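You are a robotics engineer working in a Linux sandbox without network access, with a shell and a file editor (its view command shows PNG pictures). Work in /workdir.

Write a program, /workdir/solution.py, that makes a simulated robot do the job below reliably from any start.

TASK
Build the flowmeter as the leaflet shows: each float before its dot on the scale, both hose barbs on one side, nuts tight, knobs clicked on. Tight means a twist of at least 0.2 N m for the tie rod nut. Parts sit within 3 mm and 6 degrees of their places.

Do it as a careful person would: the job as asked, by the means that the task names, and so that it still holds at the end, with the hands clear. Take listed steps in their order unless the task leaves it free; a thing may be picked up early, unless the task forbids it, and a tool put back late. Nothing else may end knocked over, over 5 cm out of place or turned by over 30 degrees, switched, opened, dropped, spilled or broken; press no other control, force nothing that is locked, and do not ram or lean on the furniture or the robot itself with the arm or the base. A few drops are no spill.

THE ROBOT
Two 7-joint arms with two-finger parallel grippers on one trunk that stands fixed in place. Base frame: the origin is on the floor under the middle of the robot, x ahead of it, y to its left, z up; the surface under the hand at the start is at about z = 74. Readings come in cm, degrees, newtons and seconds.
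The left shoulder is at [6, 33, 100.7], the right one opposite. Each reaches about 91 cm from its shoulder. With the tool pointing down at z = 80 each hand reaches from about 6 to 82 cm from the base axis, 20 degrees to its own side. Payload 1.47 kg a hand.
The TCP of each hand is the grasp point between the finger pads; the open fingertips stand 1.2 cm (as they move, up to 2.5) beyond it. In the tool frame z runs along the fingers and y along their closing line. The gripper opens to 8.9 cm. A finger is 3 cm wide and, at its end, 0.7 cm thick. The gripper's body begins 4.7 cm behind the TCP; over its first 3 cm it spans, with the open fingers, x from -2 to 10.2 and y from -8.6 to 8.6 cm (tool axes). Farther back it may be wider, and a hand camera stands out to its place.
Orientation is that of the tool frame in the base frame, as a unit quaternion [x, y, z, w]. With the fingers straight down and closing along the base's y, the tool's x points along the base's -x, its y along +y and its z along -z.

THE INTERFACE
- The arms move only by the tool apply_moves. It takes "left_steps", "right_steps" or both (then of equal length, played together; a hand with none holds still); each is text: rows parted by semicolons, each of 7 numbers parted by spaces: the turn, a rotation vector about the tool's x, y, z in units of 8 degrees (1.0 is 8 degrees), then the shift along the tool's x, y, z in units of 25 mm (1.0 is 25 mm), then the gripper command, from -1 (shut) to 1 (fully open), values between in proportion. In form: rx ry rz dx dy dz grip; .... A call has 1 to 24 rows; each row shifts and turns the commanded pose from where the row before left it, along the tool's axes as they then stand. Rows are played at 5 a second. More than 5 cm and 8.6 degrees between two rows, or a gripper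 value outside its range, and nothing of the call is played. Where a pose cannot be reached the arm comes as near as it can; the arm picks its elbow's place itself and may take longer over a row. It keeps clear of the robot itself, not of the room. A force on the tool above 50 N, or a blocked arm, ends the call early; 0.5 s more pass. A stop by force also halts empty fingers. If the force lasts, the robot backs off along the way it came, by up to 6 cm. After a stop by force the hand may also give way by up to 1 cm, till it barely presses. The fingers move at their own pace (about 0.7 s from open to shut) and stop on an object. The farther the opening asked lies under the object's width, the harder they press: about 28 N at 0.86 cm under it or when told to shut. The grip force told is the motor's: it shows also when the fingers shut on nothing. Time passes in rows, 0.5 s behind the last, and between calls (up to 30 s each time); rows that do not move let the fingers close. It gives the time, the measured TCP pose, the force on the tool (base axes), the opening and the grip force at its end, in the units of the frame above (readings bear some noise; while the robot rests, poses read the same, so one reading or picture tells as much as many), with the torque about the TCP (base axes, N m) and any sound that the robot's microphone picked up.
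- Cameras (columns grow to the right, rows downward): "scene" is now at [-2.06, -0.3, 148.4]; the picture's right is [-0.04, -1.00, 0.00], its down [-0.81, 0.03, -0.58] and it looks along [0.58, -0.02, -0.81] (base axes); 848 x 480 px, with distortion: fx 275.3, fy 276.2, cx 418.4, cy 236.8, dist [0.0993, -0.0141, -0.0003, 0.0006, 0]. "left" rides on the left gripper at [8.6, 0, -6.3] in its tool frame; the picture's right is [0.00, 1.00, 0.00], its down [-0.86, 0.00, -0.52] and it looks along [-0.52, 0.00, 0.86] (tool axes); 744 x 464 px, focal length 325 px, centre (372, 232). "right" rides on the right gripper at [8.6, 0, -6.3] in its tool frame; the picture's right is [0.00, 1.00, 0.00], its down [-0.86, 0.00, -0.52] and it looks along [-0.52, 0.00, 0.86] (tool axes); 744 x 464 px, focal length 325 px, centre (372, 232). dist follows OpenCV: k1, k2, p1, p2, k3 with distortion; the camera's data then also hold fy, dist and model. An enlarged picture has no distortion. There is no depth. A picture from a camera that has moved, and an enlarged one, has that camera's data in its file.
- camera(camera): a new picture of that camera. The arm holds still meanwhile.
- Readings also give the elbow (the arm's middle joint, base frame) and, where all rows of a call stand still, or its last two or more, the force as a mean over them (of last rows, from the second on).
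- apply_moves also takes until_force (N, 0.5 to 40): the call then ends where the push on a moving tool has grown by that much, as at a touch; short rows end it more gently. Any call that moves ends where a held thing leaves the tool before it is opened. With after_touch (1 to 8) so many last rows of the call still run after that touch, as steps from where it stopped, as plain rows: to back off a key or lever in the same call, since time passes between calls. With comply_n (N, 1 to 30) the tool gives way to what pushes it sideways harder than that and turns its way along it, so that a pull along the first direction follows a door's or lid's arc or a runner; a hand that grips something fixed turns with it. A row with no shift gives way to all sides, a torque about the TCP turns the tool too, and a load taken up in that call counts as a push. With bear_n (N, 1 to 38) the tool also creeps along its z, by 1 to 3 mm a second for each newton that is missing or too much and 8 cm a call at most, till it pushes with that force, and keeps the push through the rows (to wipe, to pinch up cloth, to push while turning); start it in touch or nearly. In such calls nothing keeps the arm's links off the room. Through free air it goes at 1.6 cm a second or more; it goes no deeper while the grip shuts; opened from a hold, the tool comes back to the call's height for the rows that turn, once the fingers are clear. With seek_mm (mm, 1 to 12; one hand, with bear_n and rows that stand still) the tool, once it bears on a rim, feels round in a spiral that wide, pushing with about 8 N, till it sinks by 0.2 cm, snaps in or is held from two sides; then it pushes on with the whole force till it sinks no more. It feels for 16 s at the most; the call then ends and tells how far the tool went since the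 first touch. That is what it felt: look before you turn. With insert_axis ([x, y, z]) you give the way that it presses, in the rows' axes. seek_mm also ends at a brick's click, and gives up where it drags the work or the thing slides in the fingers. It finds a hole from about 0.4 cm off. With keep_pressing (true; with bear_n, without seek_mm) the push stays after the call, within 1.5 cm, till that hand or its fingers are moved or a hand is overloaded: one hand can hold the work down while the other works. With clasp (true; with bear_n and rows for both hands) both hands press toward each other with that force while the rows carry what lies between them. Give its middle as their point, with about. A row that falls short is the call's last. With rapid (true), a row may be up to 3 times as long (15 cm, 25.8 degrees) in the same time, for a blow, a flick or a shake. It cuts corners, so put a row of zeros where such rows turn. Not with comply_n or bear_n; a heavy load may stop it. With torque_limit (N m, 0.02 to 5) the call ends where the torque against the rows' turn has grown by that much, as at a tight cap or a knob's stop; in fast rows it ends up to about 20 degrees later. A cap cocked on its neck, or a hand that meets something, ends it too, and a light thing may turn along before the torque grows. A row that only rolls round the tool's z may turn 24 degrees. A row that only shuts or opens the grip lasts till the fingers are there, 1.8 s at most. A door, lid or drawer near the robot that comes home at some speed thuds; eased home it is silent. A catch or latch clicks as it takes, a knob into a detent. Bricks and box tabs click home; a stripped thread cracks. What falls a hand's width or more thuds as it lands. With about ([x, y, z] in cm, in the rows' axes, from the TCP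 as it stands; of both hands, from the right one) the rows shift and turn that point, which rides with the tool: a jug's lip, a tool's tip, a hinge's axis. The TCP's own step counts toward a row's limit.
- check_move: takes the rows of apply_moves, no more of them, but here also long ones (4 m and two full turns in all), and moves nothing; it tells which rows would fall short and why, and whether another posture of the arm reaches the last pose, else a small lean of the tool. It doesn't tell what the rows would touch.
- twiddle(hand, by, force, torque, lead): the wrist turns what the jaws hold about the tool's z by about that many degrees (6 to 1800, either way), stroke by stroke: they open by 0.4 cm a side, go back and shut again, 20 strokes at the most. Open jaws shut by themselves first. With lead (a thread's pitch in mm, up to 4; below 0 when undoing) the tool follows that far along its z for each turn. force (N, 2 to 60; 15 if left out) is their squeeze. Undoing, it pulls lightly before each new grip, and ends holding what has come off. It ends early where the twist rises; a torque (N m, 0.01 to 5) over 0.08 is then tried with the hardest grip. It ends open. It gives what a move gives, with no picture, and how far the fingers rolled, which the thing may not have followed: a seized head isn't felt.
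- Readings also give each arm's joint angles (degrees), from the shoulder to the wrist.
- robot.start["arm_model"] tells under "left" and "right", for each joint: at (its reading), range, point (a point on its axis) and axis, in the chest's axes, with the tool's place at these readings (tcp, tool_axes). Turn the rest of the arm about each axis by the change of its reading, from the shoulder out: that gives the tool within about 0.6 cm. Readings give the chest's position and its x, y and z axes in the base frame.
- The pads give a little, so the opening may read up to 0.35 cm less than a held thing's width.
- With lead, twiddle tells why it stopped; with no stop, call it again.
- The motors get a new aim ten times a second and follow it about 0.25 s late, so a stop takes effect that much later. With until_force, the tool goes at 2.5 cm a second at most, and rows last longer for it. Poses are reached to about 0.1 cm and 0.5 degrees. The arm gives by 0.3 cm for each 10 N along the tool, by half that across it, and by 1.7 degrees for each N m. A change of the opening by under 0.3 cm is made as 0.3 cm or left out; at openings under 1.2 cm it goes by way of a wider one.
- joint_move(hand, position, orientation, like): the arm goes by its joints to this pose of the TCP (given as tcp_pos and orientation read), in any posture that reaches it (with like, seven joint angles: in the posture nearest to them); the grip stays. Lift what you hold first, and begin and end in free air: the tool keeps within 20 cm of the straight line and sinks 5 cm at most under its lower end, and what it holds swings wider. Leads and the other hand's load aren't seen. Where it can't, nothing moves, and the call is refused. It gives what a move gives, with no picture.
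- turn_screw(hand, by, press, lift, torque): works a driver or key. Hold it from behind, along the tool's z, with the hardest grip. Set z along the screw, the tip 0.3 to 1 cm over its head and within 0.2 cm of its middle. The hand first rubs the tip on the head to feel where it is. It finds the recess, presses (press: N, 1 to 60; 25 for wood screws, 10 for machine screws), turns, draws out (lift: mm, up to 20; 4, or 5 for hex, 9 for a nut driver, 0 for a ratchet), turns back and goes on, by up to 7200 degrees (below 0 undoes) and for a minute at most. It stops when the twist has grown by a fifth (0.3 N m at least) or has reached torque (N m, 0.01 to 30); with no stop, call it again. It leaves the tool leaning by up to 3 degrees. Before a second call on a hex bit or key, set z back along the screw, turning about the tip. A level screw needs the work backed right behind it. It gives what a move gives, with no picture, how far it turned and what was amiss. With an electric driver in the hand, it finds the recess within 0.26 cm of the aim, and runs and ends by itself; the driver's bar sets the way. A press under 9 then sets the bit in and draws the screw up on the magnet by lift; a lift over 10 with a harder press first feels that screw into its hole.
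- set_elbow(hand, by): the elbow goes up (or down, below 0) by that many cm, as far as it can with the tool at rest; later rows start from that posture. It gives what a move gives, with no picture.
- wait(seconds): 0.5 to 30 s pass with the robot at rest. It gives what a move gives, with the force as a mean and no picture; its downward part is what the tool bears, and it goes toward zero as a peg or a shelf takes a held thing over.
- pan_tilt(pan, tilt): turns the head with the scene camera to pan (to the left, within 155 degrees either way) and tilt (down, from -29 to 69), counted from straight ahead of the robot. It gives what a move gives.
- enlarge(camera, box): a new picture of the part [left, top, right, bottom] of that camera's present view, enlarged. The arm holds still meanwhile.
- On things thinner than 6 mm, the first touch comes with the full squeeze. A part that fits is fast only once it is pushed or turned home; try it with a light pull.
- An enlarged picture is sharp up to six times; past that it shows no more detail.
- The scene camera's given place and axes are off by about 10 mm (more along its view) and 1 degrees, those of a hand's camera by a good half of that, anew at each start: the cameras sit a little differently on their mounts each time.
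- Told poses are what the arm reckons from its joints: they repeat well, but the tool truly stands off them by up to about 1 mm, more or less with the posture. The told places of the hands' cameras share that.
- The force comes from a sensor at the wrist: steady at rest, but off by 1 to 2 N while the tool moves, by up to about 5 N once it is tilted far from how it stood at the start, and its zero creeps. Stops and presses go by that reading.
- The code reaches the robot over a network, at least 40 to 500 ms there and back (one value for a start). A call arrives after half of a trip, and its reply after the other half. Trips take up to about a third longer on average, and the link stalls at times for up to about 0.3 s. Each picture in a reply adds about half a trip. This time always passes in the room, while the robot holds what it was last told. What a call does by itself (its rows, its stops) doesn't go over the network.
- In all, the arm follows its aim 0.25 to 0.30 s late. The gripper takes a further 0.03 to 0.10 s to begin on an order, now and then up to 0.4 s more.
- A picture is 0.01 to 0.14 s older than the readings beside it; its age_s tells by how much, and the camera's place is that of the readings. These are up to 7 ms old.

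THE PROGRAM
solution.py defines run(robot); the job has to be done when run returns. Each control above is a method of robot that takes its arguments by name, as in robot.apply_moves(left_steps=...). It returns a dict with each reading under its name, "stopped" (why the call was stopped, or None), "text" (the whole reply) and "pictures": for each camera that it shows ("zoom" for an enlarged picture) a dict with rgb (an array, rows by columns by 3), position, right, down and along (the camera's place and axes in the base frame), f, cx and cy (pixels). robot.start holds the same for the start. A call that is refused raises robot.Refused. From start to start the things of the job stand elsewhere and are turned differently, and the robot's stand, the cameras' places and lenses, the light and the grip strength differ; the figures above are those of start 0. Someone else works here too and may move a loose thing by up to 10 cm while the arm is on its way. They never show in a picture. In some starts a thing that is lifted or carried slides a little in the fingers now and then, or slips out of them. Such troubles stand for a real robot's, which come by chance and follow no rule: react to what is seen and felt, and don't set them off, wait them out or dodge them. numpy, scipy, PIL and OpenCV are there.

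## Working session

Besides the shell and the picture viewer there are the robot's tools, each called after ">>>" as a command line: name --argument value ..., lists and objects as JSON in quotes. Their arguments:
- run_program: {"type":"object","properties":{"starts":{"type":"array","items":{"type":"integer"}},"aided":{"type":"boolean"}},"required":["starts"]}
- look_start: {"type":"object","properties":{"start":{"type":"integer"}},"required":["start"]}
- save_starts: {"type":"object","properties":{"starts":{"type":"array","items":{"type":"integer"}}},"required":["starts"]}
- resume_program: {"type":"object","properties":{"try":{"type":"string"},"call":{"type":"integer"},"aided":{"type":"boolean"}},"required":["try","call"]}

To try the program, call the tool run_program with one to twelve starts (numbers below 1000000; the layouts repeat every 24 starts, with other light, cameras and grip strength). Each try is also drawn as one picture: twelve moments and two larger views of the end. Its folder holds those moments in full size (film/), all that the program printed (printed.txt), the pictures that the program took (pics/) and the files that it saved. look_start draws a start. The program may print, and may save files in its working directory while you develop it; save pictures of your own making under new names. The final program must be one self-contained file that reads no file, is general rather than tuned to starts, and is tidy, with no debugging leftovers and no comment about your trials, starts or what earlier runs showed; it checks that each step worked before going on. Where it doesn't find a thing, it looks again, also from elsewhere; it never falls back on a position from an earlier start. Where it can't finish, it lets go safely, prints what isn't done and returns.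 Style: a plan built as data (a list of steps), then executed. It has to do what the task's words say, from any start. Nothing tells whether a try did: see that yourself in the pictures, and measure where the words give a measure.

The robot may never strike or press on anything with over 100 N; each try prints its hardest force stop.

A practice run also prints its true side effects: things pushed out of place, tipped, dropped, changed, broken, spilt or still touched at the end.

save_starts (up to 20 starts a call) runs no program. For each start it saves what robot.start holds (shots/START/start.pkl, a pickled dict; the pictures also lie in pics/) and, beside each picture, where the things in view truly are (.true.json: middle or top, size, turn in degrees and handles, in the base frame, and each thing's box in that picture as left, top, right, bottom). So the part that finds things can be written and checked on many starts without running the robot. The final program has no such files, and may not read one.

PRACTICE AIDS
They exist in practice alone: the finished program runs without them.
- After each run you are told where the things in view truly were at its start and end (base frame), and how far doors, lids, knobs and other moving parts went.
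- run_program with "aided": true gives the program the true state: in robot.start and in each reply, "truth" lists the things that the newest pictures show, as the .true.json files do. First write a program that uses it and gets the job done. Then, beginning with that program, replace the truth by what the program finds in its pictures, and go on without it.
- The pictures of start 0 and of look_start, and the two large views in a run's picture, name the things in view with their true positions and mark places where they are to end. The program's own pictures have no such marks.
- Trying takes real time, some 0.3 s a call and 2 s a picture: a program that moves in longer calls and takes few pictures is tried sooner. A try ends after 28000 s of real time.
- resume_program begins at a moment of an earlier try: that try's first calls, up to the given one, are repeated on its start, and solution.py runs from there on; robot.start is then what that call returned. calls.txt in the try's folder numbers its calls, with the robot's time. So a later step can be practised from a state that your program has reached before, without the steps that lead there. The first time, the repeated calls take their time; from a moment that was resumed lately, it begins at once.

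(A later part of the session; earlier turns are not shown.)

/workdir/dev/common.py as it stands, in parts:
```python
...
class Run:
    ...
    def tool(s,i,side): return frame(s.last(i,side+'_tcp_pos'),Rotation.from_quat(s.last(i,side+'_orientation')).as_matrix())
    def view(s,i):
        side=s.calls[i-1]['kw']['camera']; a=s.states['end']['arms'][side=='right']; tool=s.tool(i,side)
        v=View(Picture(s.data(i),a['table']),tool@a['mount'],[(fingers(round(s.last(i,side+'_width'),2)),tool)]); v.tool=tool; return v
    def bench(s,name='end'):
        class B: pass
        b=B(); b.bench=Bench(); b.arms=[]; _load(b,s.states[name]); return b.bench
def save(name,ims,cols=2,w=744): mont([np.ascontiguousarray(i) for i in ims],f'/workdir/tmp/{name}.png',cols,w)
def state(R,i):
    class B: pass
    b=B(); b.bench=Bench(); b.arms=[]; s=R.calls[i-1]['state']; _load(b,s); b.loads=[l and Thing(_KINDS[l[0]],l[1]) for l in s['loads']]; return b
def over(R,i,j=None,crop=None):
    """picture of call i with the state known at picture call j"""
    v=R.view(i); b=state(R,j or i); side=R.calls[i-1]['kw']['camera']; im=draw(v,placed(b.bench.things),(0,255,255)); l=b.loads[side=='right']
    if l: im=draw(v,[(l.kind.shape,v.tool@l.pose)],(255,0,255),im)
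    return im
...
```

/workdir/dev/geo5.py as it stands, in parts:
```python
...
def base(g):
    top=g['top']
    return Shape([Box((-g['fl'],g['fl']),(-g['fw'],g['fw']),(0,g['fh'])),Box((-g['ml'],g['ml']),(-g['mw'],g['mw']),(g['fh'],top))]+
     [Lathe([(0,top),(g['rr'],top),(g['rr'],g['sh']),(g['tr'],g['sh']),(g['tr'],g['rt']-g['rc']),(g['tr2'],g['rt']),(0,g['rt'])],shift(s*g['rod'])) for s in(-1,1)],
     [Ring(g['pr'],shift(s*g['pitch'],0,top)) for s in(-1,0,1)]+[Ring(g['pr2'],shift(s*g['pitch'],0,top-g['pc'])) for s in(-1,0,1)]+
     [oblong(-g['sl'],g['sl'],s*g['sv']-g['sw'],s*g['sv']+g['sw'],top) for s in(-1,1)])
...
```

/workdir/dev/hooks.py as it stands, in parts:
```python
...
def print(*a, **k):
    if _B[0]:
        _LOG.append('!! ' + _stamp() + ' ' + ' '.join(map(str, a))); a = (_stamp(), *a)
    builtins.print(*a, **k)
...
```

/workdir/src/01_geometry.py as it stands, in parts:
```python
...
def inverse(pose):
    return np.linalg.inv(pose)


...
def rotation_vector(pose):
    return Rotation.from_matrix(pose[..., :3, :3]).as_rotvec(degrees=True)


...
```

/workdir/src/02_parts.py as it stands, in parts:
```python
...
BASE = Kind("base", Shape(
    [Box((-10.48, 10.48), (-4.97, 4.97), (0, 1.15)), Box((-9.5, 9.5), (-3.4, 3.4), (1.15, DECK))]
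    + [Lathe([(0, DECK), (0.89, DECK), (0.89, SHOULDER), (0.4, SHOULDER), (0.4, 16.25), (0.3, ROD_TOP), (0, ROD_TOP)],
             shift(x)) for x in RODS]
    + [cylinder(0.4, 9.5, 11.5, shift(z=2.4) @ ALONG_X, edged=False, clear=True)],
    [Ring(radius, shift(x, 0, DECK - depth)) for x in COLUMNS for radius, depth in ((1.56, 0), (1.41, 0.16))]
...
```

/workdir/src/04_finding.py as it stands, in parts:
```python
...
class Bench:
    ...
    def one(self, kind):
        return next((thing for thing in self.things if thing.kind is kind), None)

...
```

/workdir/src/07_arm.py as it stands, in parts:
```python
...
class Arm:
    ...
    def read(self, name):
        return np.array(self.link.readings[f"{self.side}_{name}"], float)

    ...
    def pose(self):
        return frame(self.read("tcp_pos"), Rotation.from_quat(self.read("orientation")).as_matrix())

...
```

View /workdir/tmp/a.png

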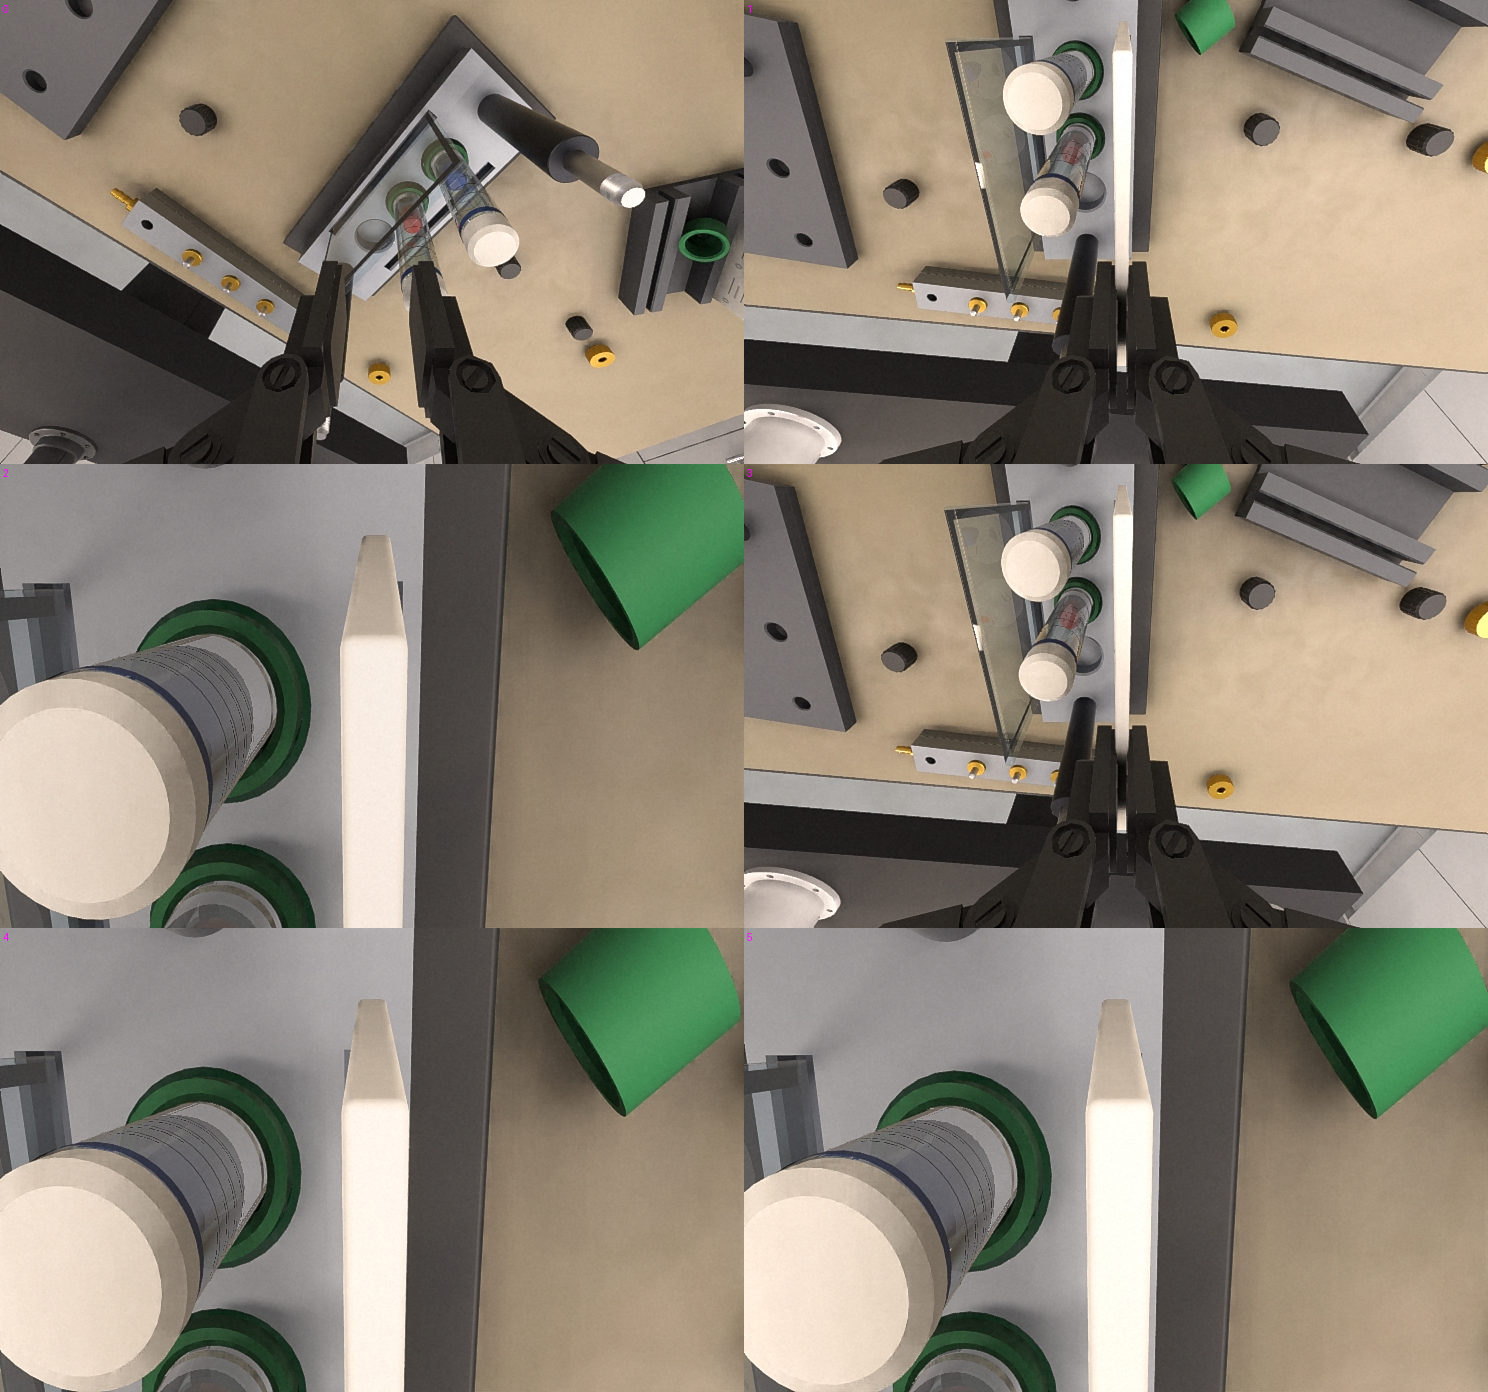

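```bash
cd /workdir && for d in runs/014* runs/015* runs/017_start19; do echo $d; awk '/^== (tube guard|scale plate)/{p=1;print $2} /^== valve/{p=0} p&&/lead-in|felt|!!/' $d/log.txt | cut -c1-130 | tr '\n' ' ' | sed 's/  */ /g' | cut -c1-700; echo; done
```

```text
runs/014_start0

runs/014_start12

runs/014_start17

runs/014_start21

runs/014_start8

runs/014_start9
tube [312 582s] felt [0.03 0.03 1.14] [ 0.1 -0.1 0.9] [318 592s] felt [0.03 0.05 0.97] [-0.1 -0.2 0.5] [327 606s] felt [0.03 0.1 0.93] [ 0. -0.2 1.1] [334 617s] felt [ 0.1 -0.01 0.95] [-0.1 0.1 0.9] [341 628s] felt [0.08 0.02 1. ] [-0.1 0.1 1. ] [348 640s] felt [ 0.01 -0.06 0.78] [0.1 0. 1. ] [355 652s] felt [-0.01 0.01 0.66] [-0.2 0.2 1. ] !! [356 654s] tube guard: the tube guard does not go in [362 664s] felt [ 0.02 -0.01 0.77] [-0.1 -0.3 0.8] [368 675s] felt [-0.05 -0.01 0.66] [ 0.1 -0.1 1. ] [374 687s] felt [ 0.07 -0.01 0.51] [0.1 0.4 0.8] [381 700s] felt [-0.03 0.02 0.36] [-0.3 -0.3 0.6] scale [407 749s] felt [ 0.01 -0. 0.1 ] [0.2 0. 0.7] 

runs/015_start24
tube [254 540s] lead-in [ 0.05 0.02 -0.45] 1.0 [ 0.2 -0.8 0.1] [-0.22 -0.01 0.01] [256 545s] felt [-0.07 0.03 0.04] [0.2 0. 0.5] scale [282 599s] lead-in [ 0.02 -0.01 -0.5 ] 1.0 [0. 0. 0.] [-0.12 -0.05 0. ] [284 604s] felt [ 0.01 0.06 -0.02] [ 0.1 -0.3 0.7] 

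runs/015_start26
tube [295 613s] lead-in [-0.13 -0.01 -0.5 ] -1.0 [ 1.8 0. -0.3] [0. 0.02 0. ] [297 618s] felt [-0.17 0.01 -0.01] [0. 0. 1.2] scale [320 664s] lead-in [-0.21 -0.05 -0.4 ] -1.0 [ 0.6 -0.2 -0.5] [0.02 0.09 0. ] [322 668s] felt [-0.18 -0.06 0.87] [-0.4 0.3 0.8] [336 690s] lead-in [ 0.06 -0.03 -0.37] -1.0 [0. 0. 0.8] [-0.03 0.12 0.01] [338 694s] felt [0.11 0.02 1.03] [-0.1 0. 1.2] [351 714s] lead-in [-0.19 -0.04 -0.44] -1.0 [ 0.4 -0.2 -0.7] [0.02 0.06 0.01] [353 719s] felt [-0.12 -0.1 0.22] [-0.1 -0.4 1.3] !! [366 739s] scale plate: the scale plate does not sit right !! [372 754s] scale plate: the fingers met something on their way down to the scale plate !! [378 766s] scale plate: the fingers me

runs/015_start28
tube [296 566s] lead-in [ 0.13 0.02 -0.48] 1.0 [ 1.6 1.1 -0.2] [ 0.11 -0.07 0. ] [298 571s] felt [-0.13 -0.04 0.05] [0.4 0.5 1. ] scale [321 612s] lead-in [ 0.05 -0.05 -0.45] 1.0 [ 1.6 0.3 -1.4] [ 0.02 -0.03 0.03] [323 617s] felt [-0.12 -0.02 -0.04] [0.2 0.2 1.3] 

runs/015_start31

runs/015_start32
tube [264 507s] lead-in [ 0. 0.04 -0.46] 1.0 [-1. 1.3 -1. ] [ 0.16 -0.02 0. ] [266 512s] felt [ 0.05 -0.02 -0.06] [-0.8 -0.2 3.7] scale [289 556s] lead-in [ 0.02 -0. -0.56] 1.0 [-0.6 0.7 -0.9] [ 0.08 -0.08 0. ] [291 562s] felt [ 0. -0.1 0.02] [0.1 0.4 1.1] 

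runs/015_start33

runs/015_start36
tube [287 619s] lead-in [-0.09 -0.02 -0.41] -1.0 [ 1.2 1.8 -0.1] [ 0.17 -0.19 0. ] [289 625s] felt [-0.07 -0.12 0.01] [0.8 1.7 5.2] scale [313 680s] lead-in [-0.06 0.04 -0.57] -1.0 [0.3 0.6 0. ] [-0.02 0.01 0. ] [315 686s] felt [-0.11 -0.07 0.04] [0.1 0.2 1.1] 

runs/015_start38
tube [322 740s] lead-in [ 0.01 -0.01 -0.42] -1.0 [ 0.7 0.6 -0.6] [ 0.02 -0.15 0.03] [324 746s] felt [-0.03 0. 0.02] [-0.1 0.8 1.3] scale [353 802s] lead-in [-0.01 0. -0.48] -1.0 [ 0.5 -0.1 0.1] [ 0. -0.16 0.02] [355 807s] felt [-0. -0.01 0.03] [ 0.9 -0.1 0.4] 

runs/015_start40
tube [238 475s] lead-in [ 0.11 -0.08 -0.42] 1.0 [ 1.1 0.5 -0.7] [ 0.2 -0.09 0. ] [240 480s] felt [-0.09 -0.08 0. ] [-0.1 0.3 0.9] scale [263 521s] lead-in [ 0.07 -0.05 -0.53] 1.0 [ 1.1 0.7 -0.5] [0.16 0.01 0.02] [265 526s] felt [-0.1 -0.07 0.02] [0.4 0.3 0.6] 

runs/015_start41
tube [303 737s] lead-in [ 0.19 0.03 -0.51] 1.0 [0.2 1. 0. ] [0.04 0.05 0.01] [305 742s] felt [-0.01 -0.23 -0.01] [ 0.2 -0.3 0.6] scale [327 791s] lead-in [-0.04 0.03 -0.49] 1.0 [ 0.1 1.3 -0.6] [0.21 0.01 0. ] [329 796s] felt [0.09 0. 0. ] [ 0. -0.3 4.3] 

runs/015_start45
tube [342 794s] lead-in [ 0.06 0.03 -0.34] 1.0 [-1.1 1.6 -0.1] [0.19 0.07 0. ] [344 800s] felt [ 0.02 -0.07 0.01] [-0.2 0.3 0.7] scale [368 846s] lead-in [ 0.03 -0. -0.55] 1.0 [-0.4 1.4 -0.6] [0.16 0.08 0.02] [370 852s] felt [ 0.08 -0.03 -0. ] [0. 0.1 0.5] 

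runs/015_start46

runs/017_start19
tube !! [487 1291s] tube guard: the right hand did not arrive: it fell short !! [489 1294s] tube guard: the right hand did not arrive: stopped in row 8 (right hand): the held thing left the tool; the command !! [524 1382s] tube guard: no tube guard is to be found !! [556 1464s] tube guard: no tube guard is to be found !! [590 1551s] tube guard: no tube guard is to be found !! [590 1551s] FAILED tube guard scale [611 1601s] lead-in [-0.04 0.09 -0.42] -1.0 [-0.8 -0.5 0.3] [-0.17 -0.1 0.02] [613 1606s] felt [ 0.05 -0.02 0.01] [-0.4 -0.2 0.6] 
```

```bash
cd /workdir && cat > tmp/a.py <<'EOF'
exec(open('/workdir/dev/fake.py').read())
R=Run('017_start13')
b=state(R,787); base=b.bench.one(BASE); L=b.loads[1]
for i in list(range(760,773))+list(range(788,799)):
    c=R.calls[i-1]; r=c['reply']
    if c['control']!='apply_moves': continue
    p=inverse(base.pose)@R.tool(i,'right')@(L.pose if i>780 else state(R,759).loads[1].pose)
    print(i,p[:3,3],rotation_vector(p).round(1),base.pose[:3,:3].T@r['right_force'],base.pose[:3,:3].T@r['right_moment'],r['right_width'],str(r['stopped'])[:150],c['kw'].get('until_force'))
EOF
python tmp/a.py
```

```text
760 [-0.001 -3.206  5.186] [ 0.1 -0.4 -0.1] [-0.673  0.277 -0.9  ] [-0.046 -0.136 -0.009] 0.39 None None
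761 [-0.003 -3.197  5.201] [ 0.1 -0.3 -0.1] [-0.562  0.365 -0.801] [-0.053 -0.105 -0.009] 0.39 None None
762 [-0.099 -3.265  5.166] [ 0.1 -0.4 -0.1] [-0.55   0.465 -0.701] [-0.064 -0.113  0.001] 0.39 None None
763 [-0.256 -3.412  3.695] [-0.5  0.2 -0. ] [-0.373  0.247  0.199] [-0.039 -0.076  0.   ] 0.39 stopped in row 17 (right hand): the force on the tool changed by as much as was asked; the commanded pose now lies on the row's line, as far along as  5
764 [-0.191 -3.377  4.244] [-0.5  0.2 -0. ] [-0.176  0.219 -0.601] [-0.037 -0.056 -0.01 ] 0.39 None None
765 [-0.456 -2.61   4.508] [ 0.3  3.7 -0.1] [-0.538  0.564 -0.702] [-0.071 -0.092 -0.009] 0.39 None None
766 [-0.582 -2.755  4.539] [ 0.2  3.7 -0. ] [-0.462  0.354 -0.601] [-0.042 -0.096  0.   ] 0.39 None None
767 [-0.578 -2.61   4.485] [ 0.2  3.8 -0.1] [-0.474  0.255 -0.5  ] [-0.032 -0.097 -0.01 ] 0.39 None None
768 [-0.483 -2.735  4.485] [ 0.3  3.8 -0. ] [-0.374  0.243 -0.601] [-0.04  -0.086 -0.01 ] 0.39 None None
769 [-0.502 -2.717  3.655] [ 0.3  3.8 -0. ] [-0.538  0.565 -0.602] [-0.04  -0.086  0.   ] 0.39 None 3
770 [ 0.086 -2.717  3.715] [ 0.2  4.2 -0.1] [-1.117 -0.071 -0.498] [-0.025 -0.037 -0.01 ] 0.39 stopped in row 7 (right hand): the force on the tool changed by as much as was asked; the commanded pose now lies on the row's line, as far along as t 2
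771 [ 0.105 -2.675  3.268] [ 0.3 -0.3 -0. ] [-0.498  0.056 -0.7  ] [-0.008 -0.07  -0.01 ] 0.39 None 4
772 [-0.033 -2.712  2.314] [ 0.2 -0.2 -0.1] [-0.945  0.517  0.399] [-0.074  0.059 -0.   ] 0.39 stopped in row 11 (right hand): the force on the tool changed by as much as was asked; the commanded pose now lies on the row's line, as far along as  4
788 [-0.108  3.313  5.21 ] [-0.4  0.2  0.1] [-0.597  0.067 -0.899] [-0.013 -0.109 -0.009] 0.39 None None
789 [-0.145  3.301  3.799] [-0.3 -0.   0.2] [-0.695  0.084  0.301] [ 0.026 -0.124  0.001] 0.39 stopped in row 16 (right hand): the force on the tool changed by as much as was asked; the commanded pose now lies on the row's line, as far along as  5
790 [-0.049  3.343  4.379] [-0.3 -0.   0.2] [-0.534 -0.244 -1.098] [ 0.035 -0.125 -0.009] 0.39 None None
791 [-0.506  2.833  4.669] [-0.1  4.4  0.1] [-0.498  0.054 -1.1  ] [-0.001 -0.091 -0.01 ] 0.39 None None
792 [-0.572  2.687  4.68 ] [-0.2  4.4  0.1] [-0.399  0.043 -0.9  ] [ 0.01  -0.082 -0.01 ] 0.39 None None
793 [-0.561  2.709  4.649] [-0.1  4.4  0.1] [-0.562  0.364 -1.101] [-0.04  -0.086 -0.01 ] 0.39 None None
794 [-0.566  2.743  3.78 ] [-0.2  4.4  0.1] [-0.363  0.342 -0.701] [-0.05  -0.085  0.   ] 0.39 None 3
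795 [0.176 2.728 3.788] [-0.1  4.4  0.1] [-0.696  0.079 -0.699] [-0.003 -0.11  -0.009] 0.39 None 2
796 [0.191 2.712 3.377] [-0.5 -0.1 -0.2] [-0.486  0.155 -0.8  ] [-0.023 -0.108  0.001] 0.39 None 4
797 [0.092 2.694 2.988] [-0.5  0.1 -0.1] [-0.162  0.324  0.599] [-0.001 -0.01   0.01 ] 0.39 stopped in row 6 (right hand): the force on the tool changed by as much as was asked; the commanded pose now lies on the row's line, as far along as t 4
798 [0.128 2.694 5.812] [-0.5 -0.  -0.1] [-0.609 -0.033 -0.999] [ 0.006 -0.122  0.001] 0.39 None None
```

```bash
cd /workdir && cat > tmp/a.py <<'EOF'
exec(open('/workdir/dev/fake.py').read())
R=Run('017_start13')
v=R.view(776); im=v.picture.rgb[130:310,340:540]
ims=[cv2.resize(im,None,fx=4,fy=4,interpolation=cv2.INTER_CUBIC)]
ims.append(over(R,780,786) if 0 else over(R,780))
ims+= [over(R,786,787),over(R,787),over(R,759),over(R,758,759)]
save('a',ims,2,744)
EOF
python tmp/a.py
```

```text
(no output)
```

View /workdir/tmp/a.png

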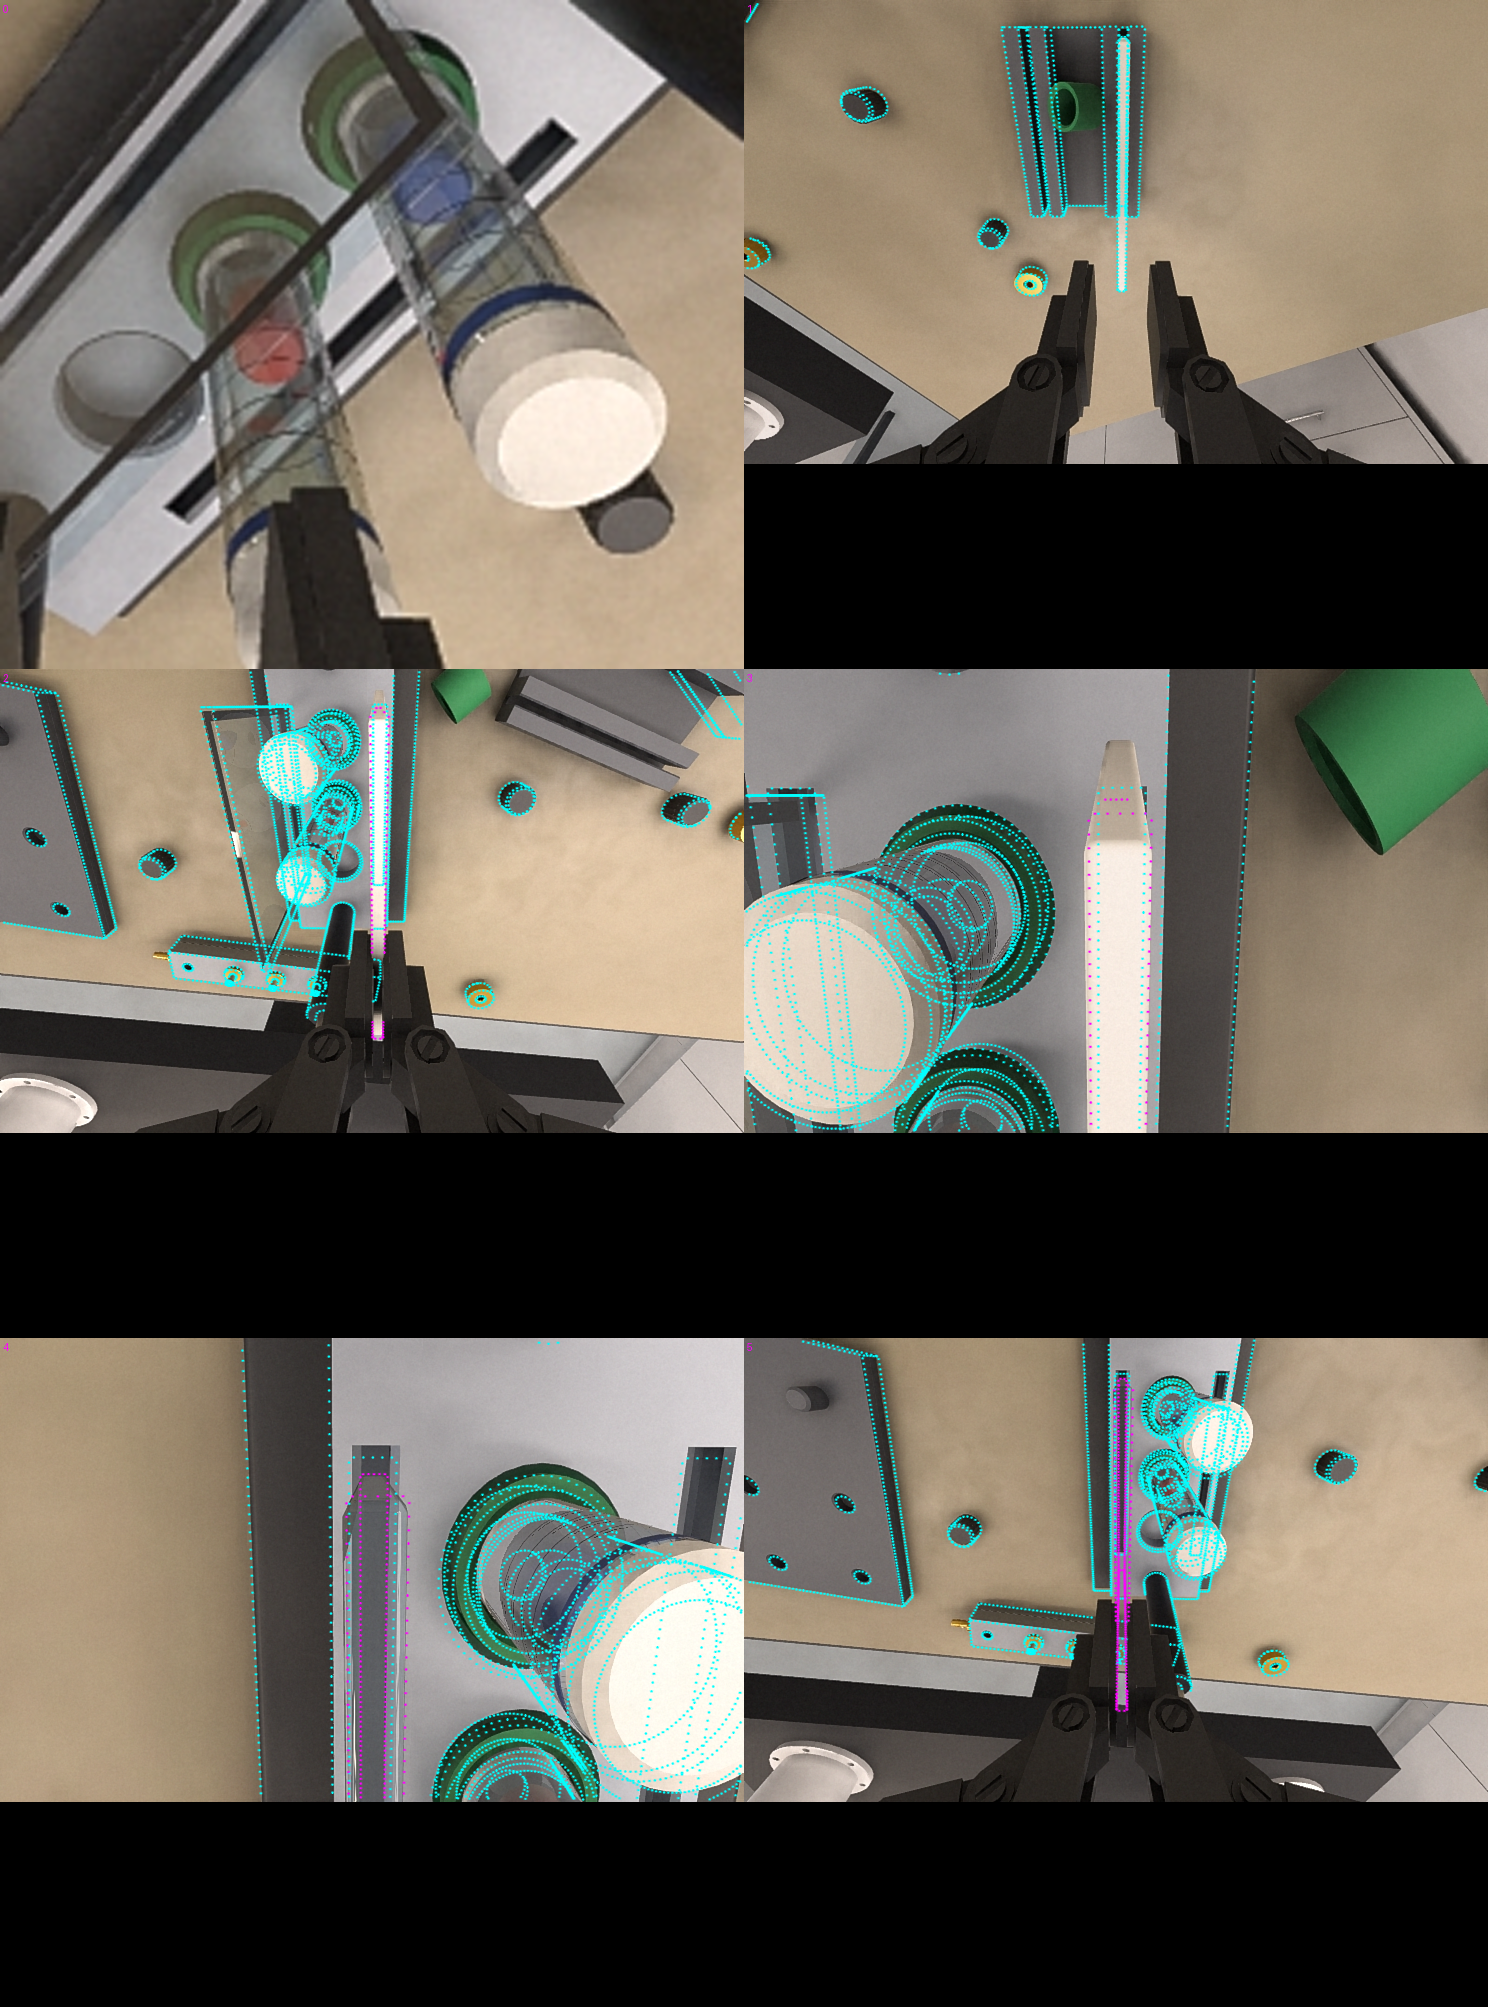

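```bash
cd /workdir && sed -n '28,66p;96,125p;201,235p' runs/017_start13/log.txt | sed 's/np.float64//g' | cut -c1-250
```

```text
== seal cup 2  call 62  t 136 cpu 33
   [64 143s] examine seal cup sup 0.98/184 [ 53.41 -13.41  76.37] rot [  0. 180.   0.] TRUTH [([56.5, -4.8, 77.3], 0), ([52.4, -14.5, 75.1], 180), ([34.8, -31.0, 75.1], 0)]
   [64 143s] plan right seal cup cost 8.9 lean 60/30 pick [ 53.41 -14.88  76.83] hdg 90/60 hold [0.33 0.   1.5 ] to [ 49.8  -57.11  77.54]
!! [69 159s] seal cup 2: the seal cup is not where it was
   [73 165s] examine seal cup sup 0.98/182 [ 48.99 -18.65  76.32] rot [  0. 180.   0.] TRUTH [([56.5, -4.8, 77.3], 0), ([48.9, -18.6, 75.1], 180), ([34.8, -31.0, 75.1], 0)]
   [73 165s] plan right seal cup cost 8.0 lean 60/30 pick [ 47.72 -19.38  76.83] hdg 30/-90 hold [0.29 0.   1.52] to [ 49.   -60.16  77.54]
   [76 176s] examine seal cup sup 0.97/133 [ 48.94 -18.65  76.28] rot [  0. 180.   0.] TRUTH [([56.5, -4.8, 77.3], 0), ([48.9, -18.6, 75.1], 180), ([34.8, -31.0, 75.1], 0)]
   [76 176s] plan right seal cup cost 7.4 lean 60/30 pick [ 47.68 -19.38  76.84] hdg 30/-90 hold [0.25 0.   1.55] to [ 49.   -60.21  77.54]
   [79 183s] grip seal cup 1.92 27.4 [0.3 0.2 0. ]
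   [81 187s] route 69 [(8.1), (8.1), (6.1)]
!! [81 187s] DROP seal cup share 0.45 at [ 64.85 -45.78  27.47] in base [-7.11 41.68 27.41]
   [82 192s]   robot: ['heard: thud']
!! [83 194s] seal cup 2: the held thing left the tool
   [102 226s] crossing 0.3299702838757485 [ 66.82 -27.09  83.5 ]
   [103 226s] fallen seal cup ((0.52), 76) ((0.47), 51) ((0.46), 68) ((0.38), 28) ((0.38), 38) ((0.37), 30) ((0.32), 14) ((0.53), 105) ((0.48), 128)
   [103 226s] study seal cup sup 0.53/369 [ 66.37 -27.51  83.31] 105 TRUTH [([56.5, -4.8, 77.3], 0), ([66.8, -24.7, 76.7], 41), ([34.8, -31.0, 75.1], 0)]
   [105 234s] examine seal cup sup 0.97/285 [ 34.75 -31.    74.01] rot [0. 0. 0.] TRUTH [([56.5, -4.8, 77.3], 0), ([66.8, -24.7, 76.7], 41), ([34.8, -31.0, 75.1], 0)]
   [105 234s] plan right seal cup cost 2.8 lean 8/7 pick [ 34.69 -30.96  77.95] hdg -30/-23 hold [0.59 0.   3.91] to [52.65 -5.29 80.55]
   [110 242s] grip seal cup 1.87 28.4 [0.2 0.1 3.3]
   [111 244s] route 99 [(5.9), (10.1), (9.9)]
   [114 249s] hold seal cup sup 0.94/591 [ 0.01 -0.01  0.02] rot [-0.3  0.6 -0. ]
   [114 249s] hold seal cup sup 0.94/591 [ 0.01 -0.01  0.02] rot [-0.3  0.6 -0. ]
   [114 249s] refit base sup 0.94/1864 [-0.06 -0.08  0.  ] rot [ 0.  -0.   0.1]
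   [119 259s]   felt [-0.   -0.01  0.03] [-1.2  1.5  0.6]
   [122 262s] verify seal cup sup 0.95/302 [ 0.01 -0.   -0.03] rot [ 0.1 -0.1  0. ]
== seal cup 3  call 122  t 262 cpu 59
   [122 262s] drag seal cup right [ 65.59 -27.96  87.37] rot [173.9  46.6  -0. ] [-2.42 -1.4   0.  ]
!! [124 290s] seal cup 3: there is no way to move the seal cup
   [159 373s] crossing 0.7420190648786169 [ 54.2  -35.28  74.9 ]
   [160 373s] fallen nut ((0.59), 179) ((0.45), 153) ((0.44), 137) ((0.43), 141) ((0.43), 145) ((0.41), 152) ((0.4), 154) ((0.96), 1) ((0.97), 0)
   [160 373s] study nut sup 0.97/429 [ 54.28 -35.25  74.75] 0 
!! [186 436s] seal cup 3: no seal cup is to be found
   [225 536s] crossing 0.6326004169118882 [ 54.12 -34.91  75.3 ]
   [226 536s] fallen nut ((0.57), 180) ((0.47), 152) ((0.45), 152) ((0.44), 137) ((0.44), 153) ((0.42), 153) ((0.39), 142) ((0.97), 0) ((0.97), 0)
   [226 536s] study nut sup 0.97/366 [ 54.3  -35.28  74.67] 0 
!! [250 598s] seal cup 3: no seal cup is to be found
!! [300 722s] seal cup 3: no seal cup is to be found
!! [347 853s] seal cup 3: no seal cup is to be found
!! [347 853s] FAILED seal cup 3
== flow tube 2  call 414  t 998 cpu 270
   [419 1012s] refit rack sup 0.93/419 [-0.   -0.05 -0.02] rot [-0. -0. -0.]
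   [420 1012s] inspect flow tube sup 0.89/515 [ 0.03 -0.02  0.06] rot [-0.4 -0.1 -0. ]
   [420 1012s] plan left flow tube cost 0.9 lean 0/0 pick [55.31 29.64 85.92] hdg 10/-158 hold [ 0.    0.   10.37] to [52.73 -5.25 87.01]
   [423 1018s] grip flow tube 1.92 28.0 [-0.2 -0.4 -0.1]
   [424 1021s] route 99 [(16.4), (17.2), (17.1)]
!! [424 1021s] DROP flow tube share 0.26 at [60.82 18.71  1.52] in base [-10.93 -22.81   1.47]
!! [426 1025s] flow tube 2: the held thing left the tool
   [434 1036s] crossing 0.31803525002655997 [66.25  8.39 74.5 ]
   [435 1036s] fallen flow tube ((0.27), 85) ((0.27), 85) ((0.26), 85) ((0.26), 85) ((0.24), 85) ((0.22), 84) ((0.21), 85) ((0.24), 95) ((0.22), 94)
   [435 1036s] study flow tube sup 0.27/288 [70.47  6.   74.79] 85 TRUTH [([61.9, 16.2, 75.0], 90), ([63.7, 7.2, 75.0], 90), ([56.6, -4.7, 81.8], 0)]
   [440 1047s] crossing 0.29159651554869126 [66.98  8.65 74.9 ]
   [441 1047s] fallen flow tube ((0.39), 124) ((0.38), 125) ((0.38), 122) ((0.33), 112) ((0.32), 117) ((0.3), 114) ((0.3), 112) ((0.27), 54) ((0.35), 54)
   [441 1047s] study flow tube sup 0.39/375 [71.05  9.17 77.97] 124 TRUTH [([61.9, 16.2, 75.0], 90), ([63.7, 7.2, 75.0], 90), ([56.6, -4.7, 81.8], 0)]
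   [467 1115s] crossing 0.32781413853388824 [69.65 22.62 75.5 ]
   [468 1115s] fallen nut ((0.3), 126) ((0.3), 124) ((0.29), 149) ((0.29), 116) ((0.29), 130) ((0.28), 125) ((0.21), 164) ((0.28), 62) ((0.28), 65)
   [468 1115s] study nut sup 0.30/567 [69.22 22.4  75.07] 126 
   [475 1135s] crossing 0.7683299066349881 [ 34.88 -20.34  74.9 ]
   [476 1135s] fallen nut ((0.6), 179) ((0.48), 134) ((0.45), 138) ((0.42), 145) ((0.42), 151) ((0.41), 154) ((0.4), 138) ((0.95), 1) ((0.59), 29)
   [476 1135s] study nut sup 0.95/431 [ 34.84 -20.48  74.8 ] 0 
   [476 1135s] drag flow tube left [63.56  7.12 78.42] rot [-142.8  109.6    0. ] [-0.  -2.8  0. ]
!! [481 1180s] flow tube 2: there is no way to move the flow tube
   [490 1193s] crossing 0.39620230476197693 [67.07  8.77 75.1 ]
   [491 1193s] fallen flow tube ((0.34), 145) ((0.32), 149) ((0.31), 81) ((0.31), 105) ((0.3), 111) ((0.28), 120) ((0.27), 177) ((0.32), 35) ((0.3), 33)
   [491 1193s] study flow tube sup 0.34/272 [69.71  8.13 80.13] 145 TRUTH [([61.9, 16.2, 75.0], 90), ([64.2, 6.0, 75.0], 90), ([56.6, -4.7, 81.8], 0)]
   [498 1211s] crossing 0.14035294566274883 [68.85  4.33 75.7 ]
   [499 1211s] fallen flow tube ((0.88), 90) ((0.88), 90) ((0.87), 91) ((0.86), 90) ((0.73), 93) ((0.53), 176) ((0.36), 109) ((0.78), 89) ((0.79), 90)
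   [499 1211s] study flow tube sup 0.88/350 [64.09  5.88 74.99] 90 TRUTH [([61.9, 16.2, 75.0], 90), ([64.2, 6.0, 75.0], 90), ([56.6, -4.7, 81.8], 0)]
   [503 1224s] inspect flow tube sup 0.87/475 [ 0.01 -0.03  0.03] rot [-0.1 -0.3 -0. ]
   [503 1224s] plan left flow tube cost 4.1 lean 0/0 pick [67.94  4.72 77.37] hdg -17/30 hold [-9.25  0.    2.36] to [50.96  6.5  77.36]
== float stop 1  call 673  t 1550 cpu 386
   [680 1568s] crossing 0.3760231901476242 [ 59.5  -66.42  72.25]
   [681 1568s] fallen float stop ((0.07), 95) ((0.05), 84) ((0.05), 112) ((0.05), 69) ((0.04), 90) ((0.04), 86) ((0.03), 117) ((0.05), 81) ((0.07), 93)
   [681 1568s] study float stop sup 0.07/427 [ 59.79 -65.8   71.64] 95 TRUTH [([40.1, 37.2, 74.9], 0), ([72.4, 7.8, 74.9], 0), ([68.7, 32.6, 74.9], 0)]
!! [681 1568s] float stop 1: the float stop is not where it was
!! [686 1588s] float stop 1: the float stop is not where it was
   [690 1602s] examine float stop sup 0.80/136 [68.7  32.52 74.03] rot [0. 0. 0.] TRUTH [([40.1, 37.2, 74.9], 0), ([72.4, 7.8, 74.9], 0), ([68.7, 32.6, 74.9], 0)]
   [690 1602s] plan left float stop cost 1.6 lean 0/0 pick [68.7  32.52 77.44] hdg 15/-23 hold [0.   0.   3.42] to [56.58 -4.7  89.89]
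   [696 1610s] grip float stop 1.95 27.7 [-0.2 -0.3 -0.4]
   [697 1612s] route 99 [(5.4), (18.7), (18.7)]
   [701 1619s] hold float stop sup 0.91/300 [0.   0.02 0.02] rot [ 0.1 -0.4  0. ]
   [701 1619s] hold float stop sup 0.91/300 [0.   0.02 0.01] rot [ 0.1 -0.4 -0. ]
   [701 1619s] refit base sup 0.85/1897 [ 0.15  0.03 -0.06] rot [-0.2 -0.1 -0.2]
   [701 1619s] mouth flow tube sup 0.89/239 [-0.02  0.02  0.  ] rot [ 0. -0.  0.]
   [706 1629s]   felt [ 0.04 -0.06  0.04] [-0.2  0.8  4.2]
   [709 1633s] verify float stop sup 0.72/214 [-0.07  0.01  0.03] rot [-0.1  0.2  0. ]
== float stop 2  call 709  t 1633 cpu 403
!! [713 1643s] float stop 2: the float stop is not where it was
   [715 1648s] examine float stop sup 0.74/139 [40.11 37.14 74.04] rot [0. 0. 0.] TRUTH [([40.1, 37.2, 74.9], 0), ([72.4, 7.8, 74.9], 0), ([56.6, -4.8, 87.3], 0)]
   [715 1648s] plan left float stop cost 2.4 lean 0/0 pick [40.11 37.14 77.46] hdg -45/-158 hold [0.   0.   3.42] to [52.7  -5.28 89.83]
   [720 1656s] grip float stop 2.0 27.8 [-0.6 -0.7 -0.3]
   [721 1657s] route 99 [(5.5), (18.7), (18.7)]
!! [721 1657s] DROP float stop share 0.41 at [62.17 25.36  1.52] in base [-13.15 -29.28   1.57]
!! [723 1663s] float stop 2: the held thing left the tool
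!! [729 1680s] float stop 2: the float stop is not where it was
   [734 1694s] examine float stop sup 0.77/134 [72.3   7.7  74.02] rot [0. 0. 0.] TRUTH [([63.4, 31.2, 75.0], 90), ([72.4, 7.8, 74.9], 0), ([56.6, -4.8, 87.3], 0)]
   [734 1694s] plan left float stop cost 2.9 lean 7/7 pick [72.13  7.88 77.47] hdg -45/7 hold [-0.2   0.    3.45] to [52.45 -5.31 89.86]
   [737 1700s] grip float stop 1.95 28.2 [-0.2 -1.  -0.7]
   [738 1701s] route 99 [(5.5), (18.8), (18.8)]
   [741 1706s] hold float stop sup 0.93/301 [-0.01  0.   -0.01] rot [-0.2  0.2 -0. ]
   [741 1706s] hold float stop sup 0.92/301 [-0.    0.   -0.01] rot [-0.2  0.2 -0. ]
   [741 1706s] refit base sup 0.85/1711 [ 0.05 -0.04  0.  ] rot [ 0.2 -0.1  0.1]
   [741 1706s] mouth flow tube sup 0.87/278 [-0.02  0.01  0.  ] rot [-0.  0.  0.]
   [743 1714s]   felt [ 0.11 -0.07  0.03] [-0.7  0.4  4.5]
   [746 1717s] verify float stop sup 0.78/200 [-0.07  0.04  0.03] rot [-0.1  0.4 -0. ]
```

```bash
cd /workdir && sed -n '402,440p;477,525p' runs/017_start13/log.txt | sed 's/np.float64//g' | cut -c1-250
```

```text
== valve block  call 1294  t 2565 cpu 490
   [1298 2573s] refit valve block sup 0.94/426 [ 0.01  0.01 -0.05] rot [-0.  -0.1  0. ]
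   [1298 2573s] plan left valve block cost 1.0 lean 0/0 pick [36.02 -0.52 76.72] hdg -92/7 hold [0.   0.   2.78] to [52.82 -5.27 90.16]
   [1302 2579s] grip valve block 3.2 27.6 [-0.8 -0.8 -0.8]
   [1303 2581s] route 99 [(13.2), (21.6), (21.6)]
   [1307 2588s] hold valve block sup 0.92/912 [0.09 0.   0.03] rot [ 0.1  0.1 -0. ]
   [1307 2588s] hold valve block sup 0.92/912 [0.09 0.   0.03] rot [ 0.1  0.1 -0. ]
   [1307 2588s] refit base sup 0.74/224 [ 0.16  0.02 -0.09] rot [0.1 0.  0. ]
   [1313 2603s]   felt [-0.05  0.03 -0.03] [-0.5 -0.5  1.5]
   [1316 2606s] verify valve block sup 0.95/449 [ 0.01  0.   -0.05] rot [-0.2 -0.2 -0.1]
== nut 1  call 1316  t 2606 cpu 494
   [1321 2619s] examine nut sup 0.94/146 [ 54.36 -35.27  74.02] rot [0. 0. 0.] 
   [1321 2619s] plan right nut cost 0.8 lean 0/0 pick [ 54.36 -35.27  76.82] hdg 30/52 hold [0.  0.  2.8] to [60.6  -4.33 93.17]
   [1326 2625s] grip nut 2.6 27.8 [-0.1 -0.9 -0.2]
   [1327 2627s] route 99 [(4.8), (21.5), (21.5)]
!! [1327 2627s] DROP nut share 0.17 at [ 51.17 -27.45   2.9 ] in base [ 4.11 21.83  2.92]
!! [1329 2630s] nut 1: the held thing left the tool
   [1331 2633s] locate stand sup 0.09/266 sup 0.07/329 sup 0.07/210 0.0
   [1336 2640s] crossing 0.7074810635337424 [ 48.59 -28.06  74.4 ]
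   [1337 2640s] fallen nut ((0.81), 179) ((0.81), 179) ((0.78), 176) ((0.78), 177) ((0.77), 176) ((0.69), 174) ((0.54), 149) ((0.9), 1) ((0.9), 1)
   [1337 2640s] study nut sup 0.90/423 [ 48.56 -28.14  74.38] 0 
   [1340 2648s] inspect nut sup 0.89/325 [-0.02 -0.06 -0.05] rot [0.4 0.3 0. ]
   [1340 2648s] plan right nut cost 1.4 lean 1/0 pick [ 48.57 -28.06  76.73] hdg -80/-68 hold [0.  0.  3.1] to [60.64 -4.22 93.47]
   [1346 2656s] grip nut 2.55 27.8 [ 0.  -0.9 -0.3]
   [1347 2658s] route 99 [(4.6), (21.7), (21.7)]
   [1350 2662s] hold nut sup 0.94/318 [ 0.04  0.   -0.02] rot [ 0.2 -0.4 -0. ]
   [1350 2662s] hold nut sup 0.94/318 [ 0.04  0.   -0.02] rot [ 0.2 -0.5  0. ]
   [1350 2662s] refit base sup 0.86/1728 [-0.16  0.11 -0.01] rot [-0.   0.  -0.1]
   [1352 2669s]   felt [ 0.03 -0.02 -0.29] [-0.3 -0.3  0.3]
   [1352 2669s] nut hold [-0.09  0.    3.06] rot [ -0.  179.6  -0.3]
   [1353 2688s] twiddle ['fingers rolled: 60.0', 'strokes: 1', 'stopped: the grip shut on nothing'] [-0.03  0.03 -0.18] [-0.02  0.11]
!! [1355 2691s] nut 1: the nut has not become tight
   [1357 2693s] refit base sup 0.84/903 [ 0.09 -0.06  0.02] rot [ 0.  -0.1 -0.2]
   [1358 2693s] inspect nut sup 0.57/323 [-0.21 -0.36 -0.01] rot [ 0.9  0.4 -0. ]
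   [1358 2693s] plan right nut cost 0.9 lean 1/0 pick [61.19 -4.33 93.16] hdg 7/7 hold [0.  0.  2.8] to [60.79 -4.33 93.17]
   [1361 2699s] grip nut 1.48 28.1 [ 0.  -0.4  1.9]
!! [1362 2701s] nut 1: the fingers did not close on the nut
   [1365 2706s] refit base sup 0.82/1364 [-0.   -0.02  0.02] rot [-0.1 -0.   0.1]
   [1366 2706s] inspect nut sup 0.60/330 [ 0.29  0.36 -0.  ] rot [ 0.5 -0.1  0. ]
== knob 1  call 1427  t 2812 cpu 515
   [1429 2817s] examine knob sup 0.91/147 [ 54.78 -29.7   74.01] rot [0. 0. 0.] 
   [1429 2817s] plan right knob cost 0.7 lean 0/0 pick [ 54.78 -29.7   76.73] hdg -0/22 hold [0.   0.   2.71] to [56.56 -4.8  93.22]
   [1433 2822s] grip knob 1.95 27.9 [ 0.4 -0.8 -0.3]
   [1434 2824s] route 99 [(4.7), (22.0), (22.0)]
   [1437 2828s] hold knob sup 0.95/317 [ 0.03  0.   -0.02] rot [-0.2  0.1  0. ]
   [1437 2828s] hold knob sup 0.95/317 [ 0.03  0.   -0.02] rot [-0.2  0.1 -0. ]
   [1437 2828s] refit base sup 0.83/1417 [-0.04  0.03 -0.04] rot [-0.  0.  0.]
   [1439 2837s]   felt [-0.05  0.01 -0.24] [-0.4  0.4  0.7]
   [1444 2845s] press  [ 0.04 -0.01 -0.22] [-0.3 -0.2  0.7]
   [1445 2846s] press  [ 0.04 -0.   -0.23] [-1.8 -1.1  4.7]
   [1446 2846s] press  [ 0.03 -0.01 -0.24] [-1.2 -0.4  8.1]
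   [1447 2847s] press  [ 0.02 -0.01 -0.25] [-2.8 -1.4 12.9]
   [1448 2848s] press  [ 0.01 -0.01 -0.26] [-2.3 -1.8 16.6]
   [1449 2849s] press  [-0.   -0.02 -0.27] [-3.3 -1.6 20.8]
   [1450 2850s]   robot: ['heard: snap']
   [1450 2850s] press snap [-0.06 -0.01 -0.37] [-2.6 -1.4 22.6]
   [1453 2852s] verify knob sup 0.89/220 [ 0.04 -0.03 -0.  ] rot [-0.2  0.1 -0. ]
== knob 2  call 1453  t 2852 cpu 520
   [1455 2857s] examine knob sup 0.92/149 [45.83  8.99 74.  ] rot [0. 0. 0.] 
   [1455 2857s] plan right knob cost 0.7 lean 0/0 pick [45.83  8.99 76.72] hdg 30/-8 hold [0.   0.   2.71] to [52.82 -5.3  93.19]
   [1461 2865s] grip knob 2.0 27.8 [ 0.3 -0.5 -0.3]
   [1462 2867s] route 99 [(4.8), (21.9), (21.9)]
!! [1462 2867s] DROP knob share 0.33 at [48.14  4.59  8.65] in base [  3.44 -10.35   8.64]
!! [1464 2870s] knob 2: the held thing left the tool
   [1466 2874s] examine knob sup 0.93/147 [ 54.06 -17.59  74.02] rot [0. 0. 0.] 
   [1466 2874s] plan right knob cost 1.2 lean 0/0 pick [ 54.06 -17.59  76.73] hdg -15/37 hold [0.   0.   2.71] to [52.82 -5.3  93.19]
   [1469 2879s] grip knob 1.95 28.0 [ 0.3 -0.7 -0.3]
   [1470 2880s] route 99 [(8.5), (21.9), (21.9)]
   [1473 2884s] hold knob sup 0.96/312 [ 0.02  0.01 -0.01] rot [0.2 0.1 0. ]
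   [1473 2884s] hold knob sup 0.96/312 [ 0.02  0.01 -0.01] rot [ 0.2  0.1 -0. ]
   [1473 2884s] refit base sup 0.88/1648 [0.02 0.01 0.06] rot [0.1 0.1 0. ]
   [1475 2892s]   felt [0.03 0.01 0.31] [0.1 0.1 0. ]
   [1479 2895s] hold knob sup 0.95/305 [ 0.01  0.   -0.  ] rot [ 0.1 -0.5  0. ]
   [1479 2895s] hold knob sup 0.95/305 [ 0.01  0.   -0.  ] rot [ 0.1 -0.5  0. ]
   [1479 2895s] refit base sup 0.89/1627 [ 0.01 -0.04 -0.01] rot [-0.1 -0.1  0.1]
   [1483 2905s]   felt [-0.07  0.04 -0.28] [0.1 0.3 0.3]
   [1488 2913s] press  [ 0.07  0.03 -0.28] [-0.3  0.   0.7]
   [1489 2914s] press  [ 0.04  0.04 -0.29] [-0.5 -0.7  4.6]
   [1490 2915s] press  [ 0.05  0.04 -0.3 ] [-1.8 -2.   9.2]
   [1491 2916s] press  [ 0.06  0.03 -0.31] [-3.1 -1.8 13.4]
   [1492 2917s] press  [ 0.05  0.01 -0.32] [-2.4 -1.2 16.6]
   [1493 2918s] press  [ 0.04 -0.   -0.33] [-2.1 -1.9 20.5]
   [1494 2918s]   robot: ['heard: snap']
   [1494 2918s] press snap [ 0.04 -0.02 -0.41] [-3.3 -2.5 24. ]
   [1497 2921s] verify knob sup 0.95/220 [ 0.08 -0.06 -0.01] rot [ 0.2 -0.  -0. ]
== knob 3  call 1497  t 2921 cpu 530
!! [1497 2921s] knob 3: there is no way to get at the knob
!! [1497 2921s] knob 3: there is no way to get at the knob
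```

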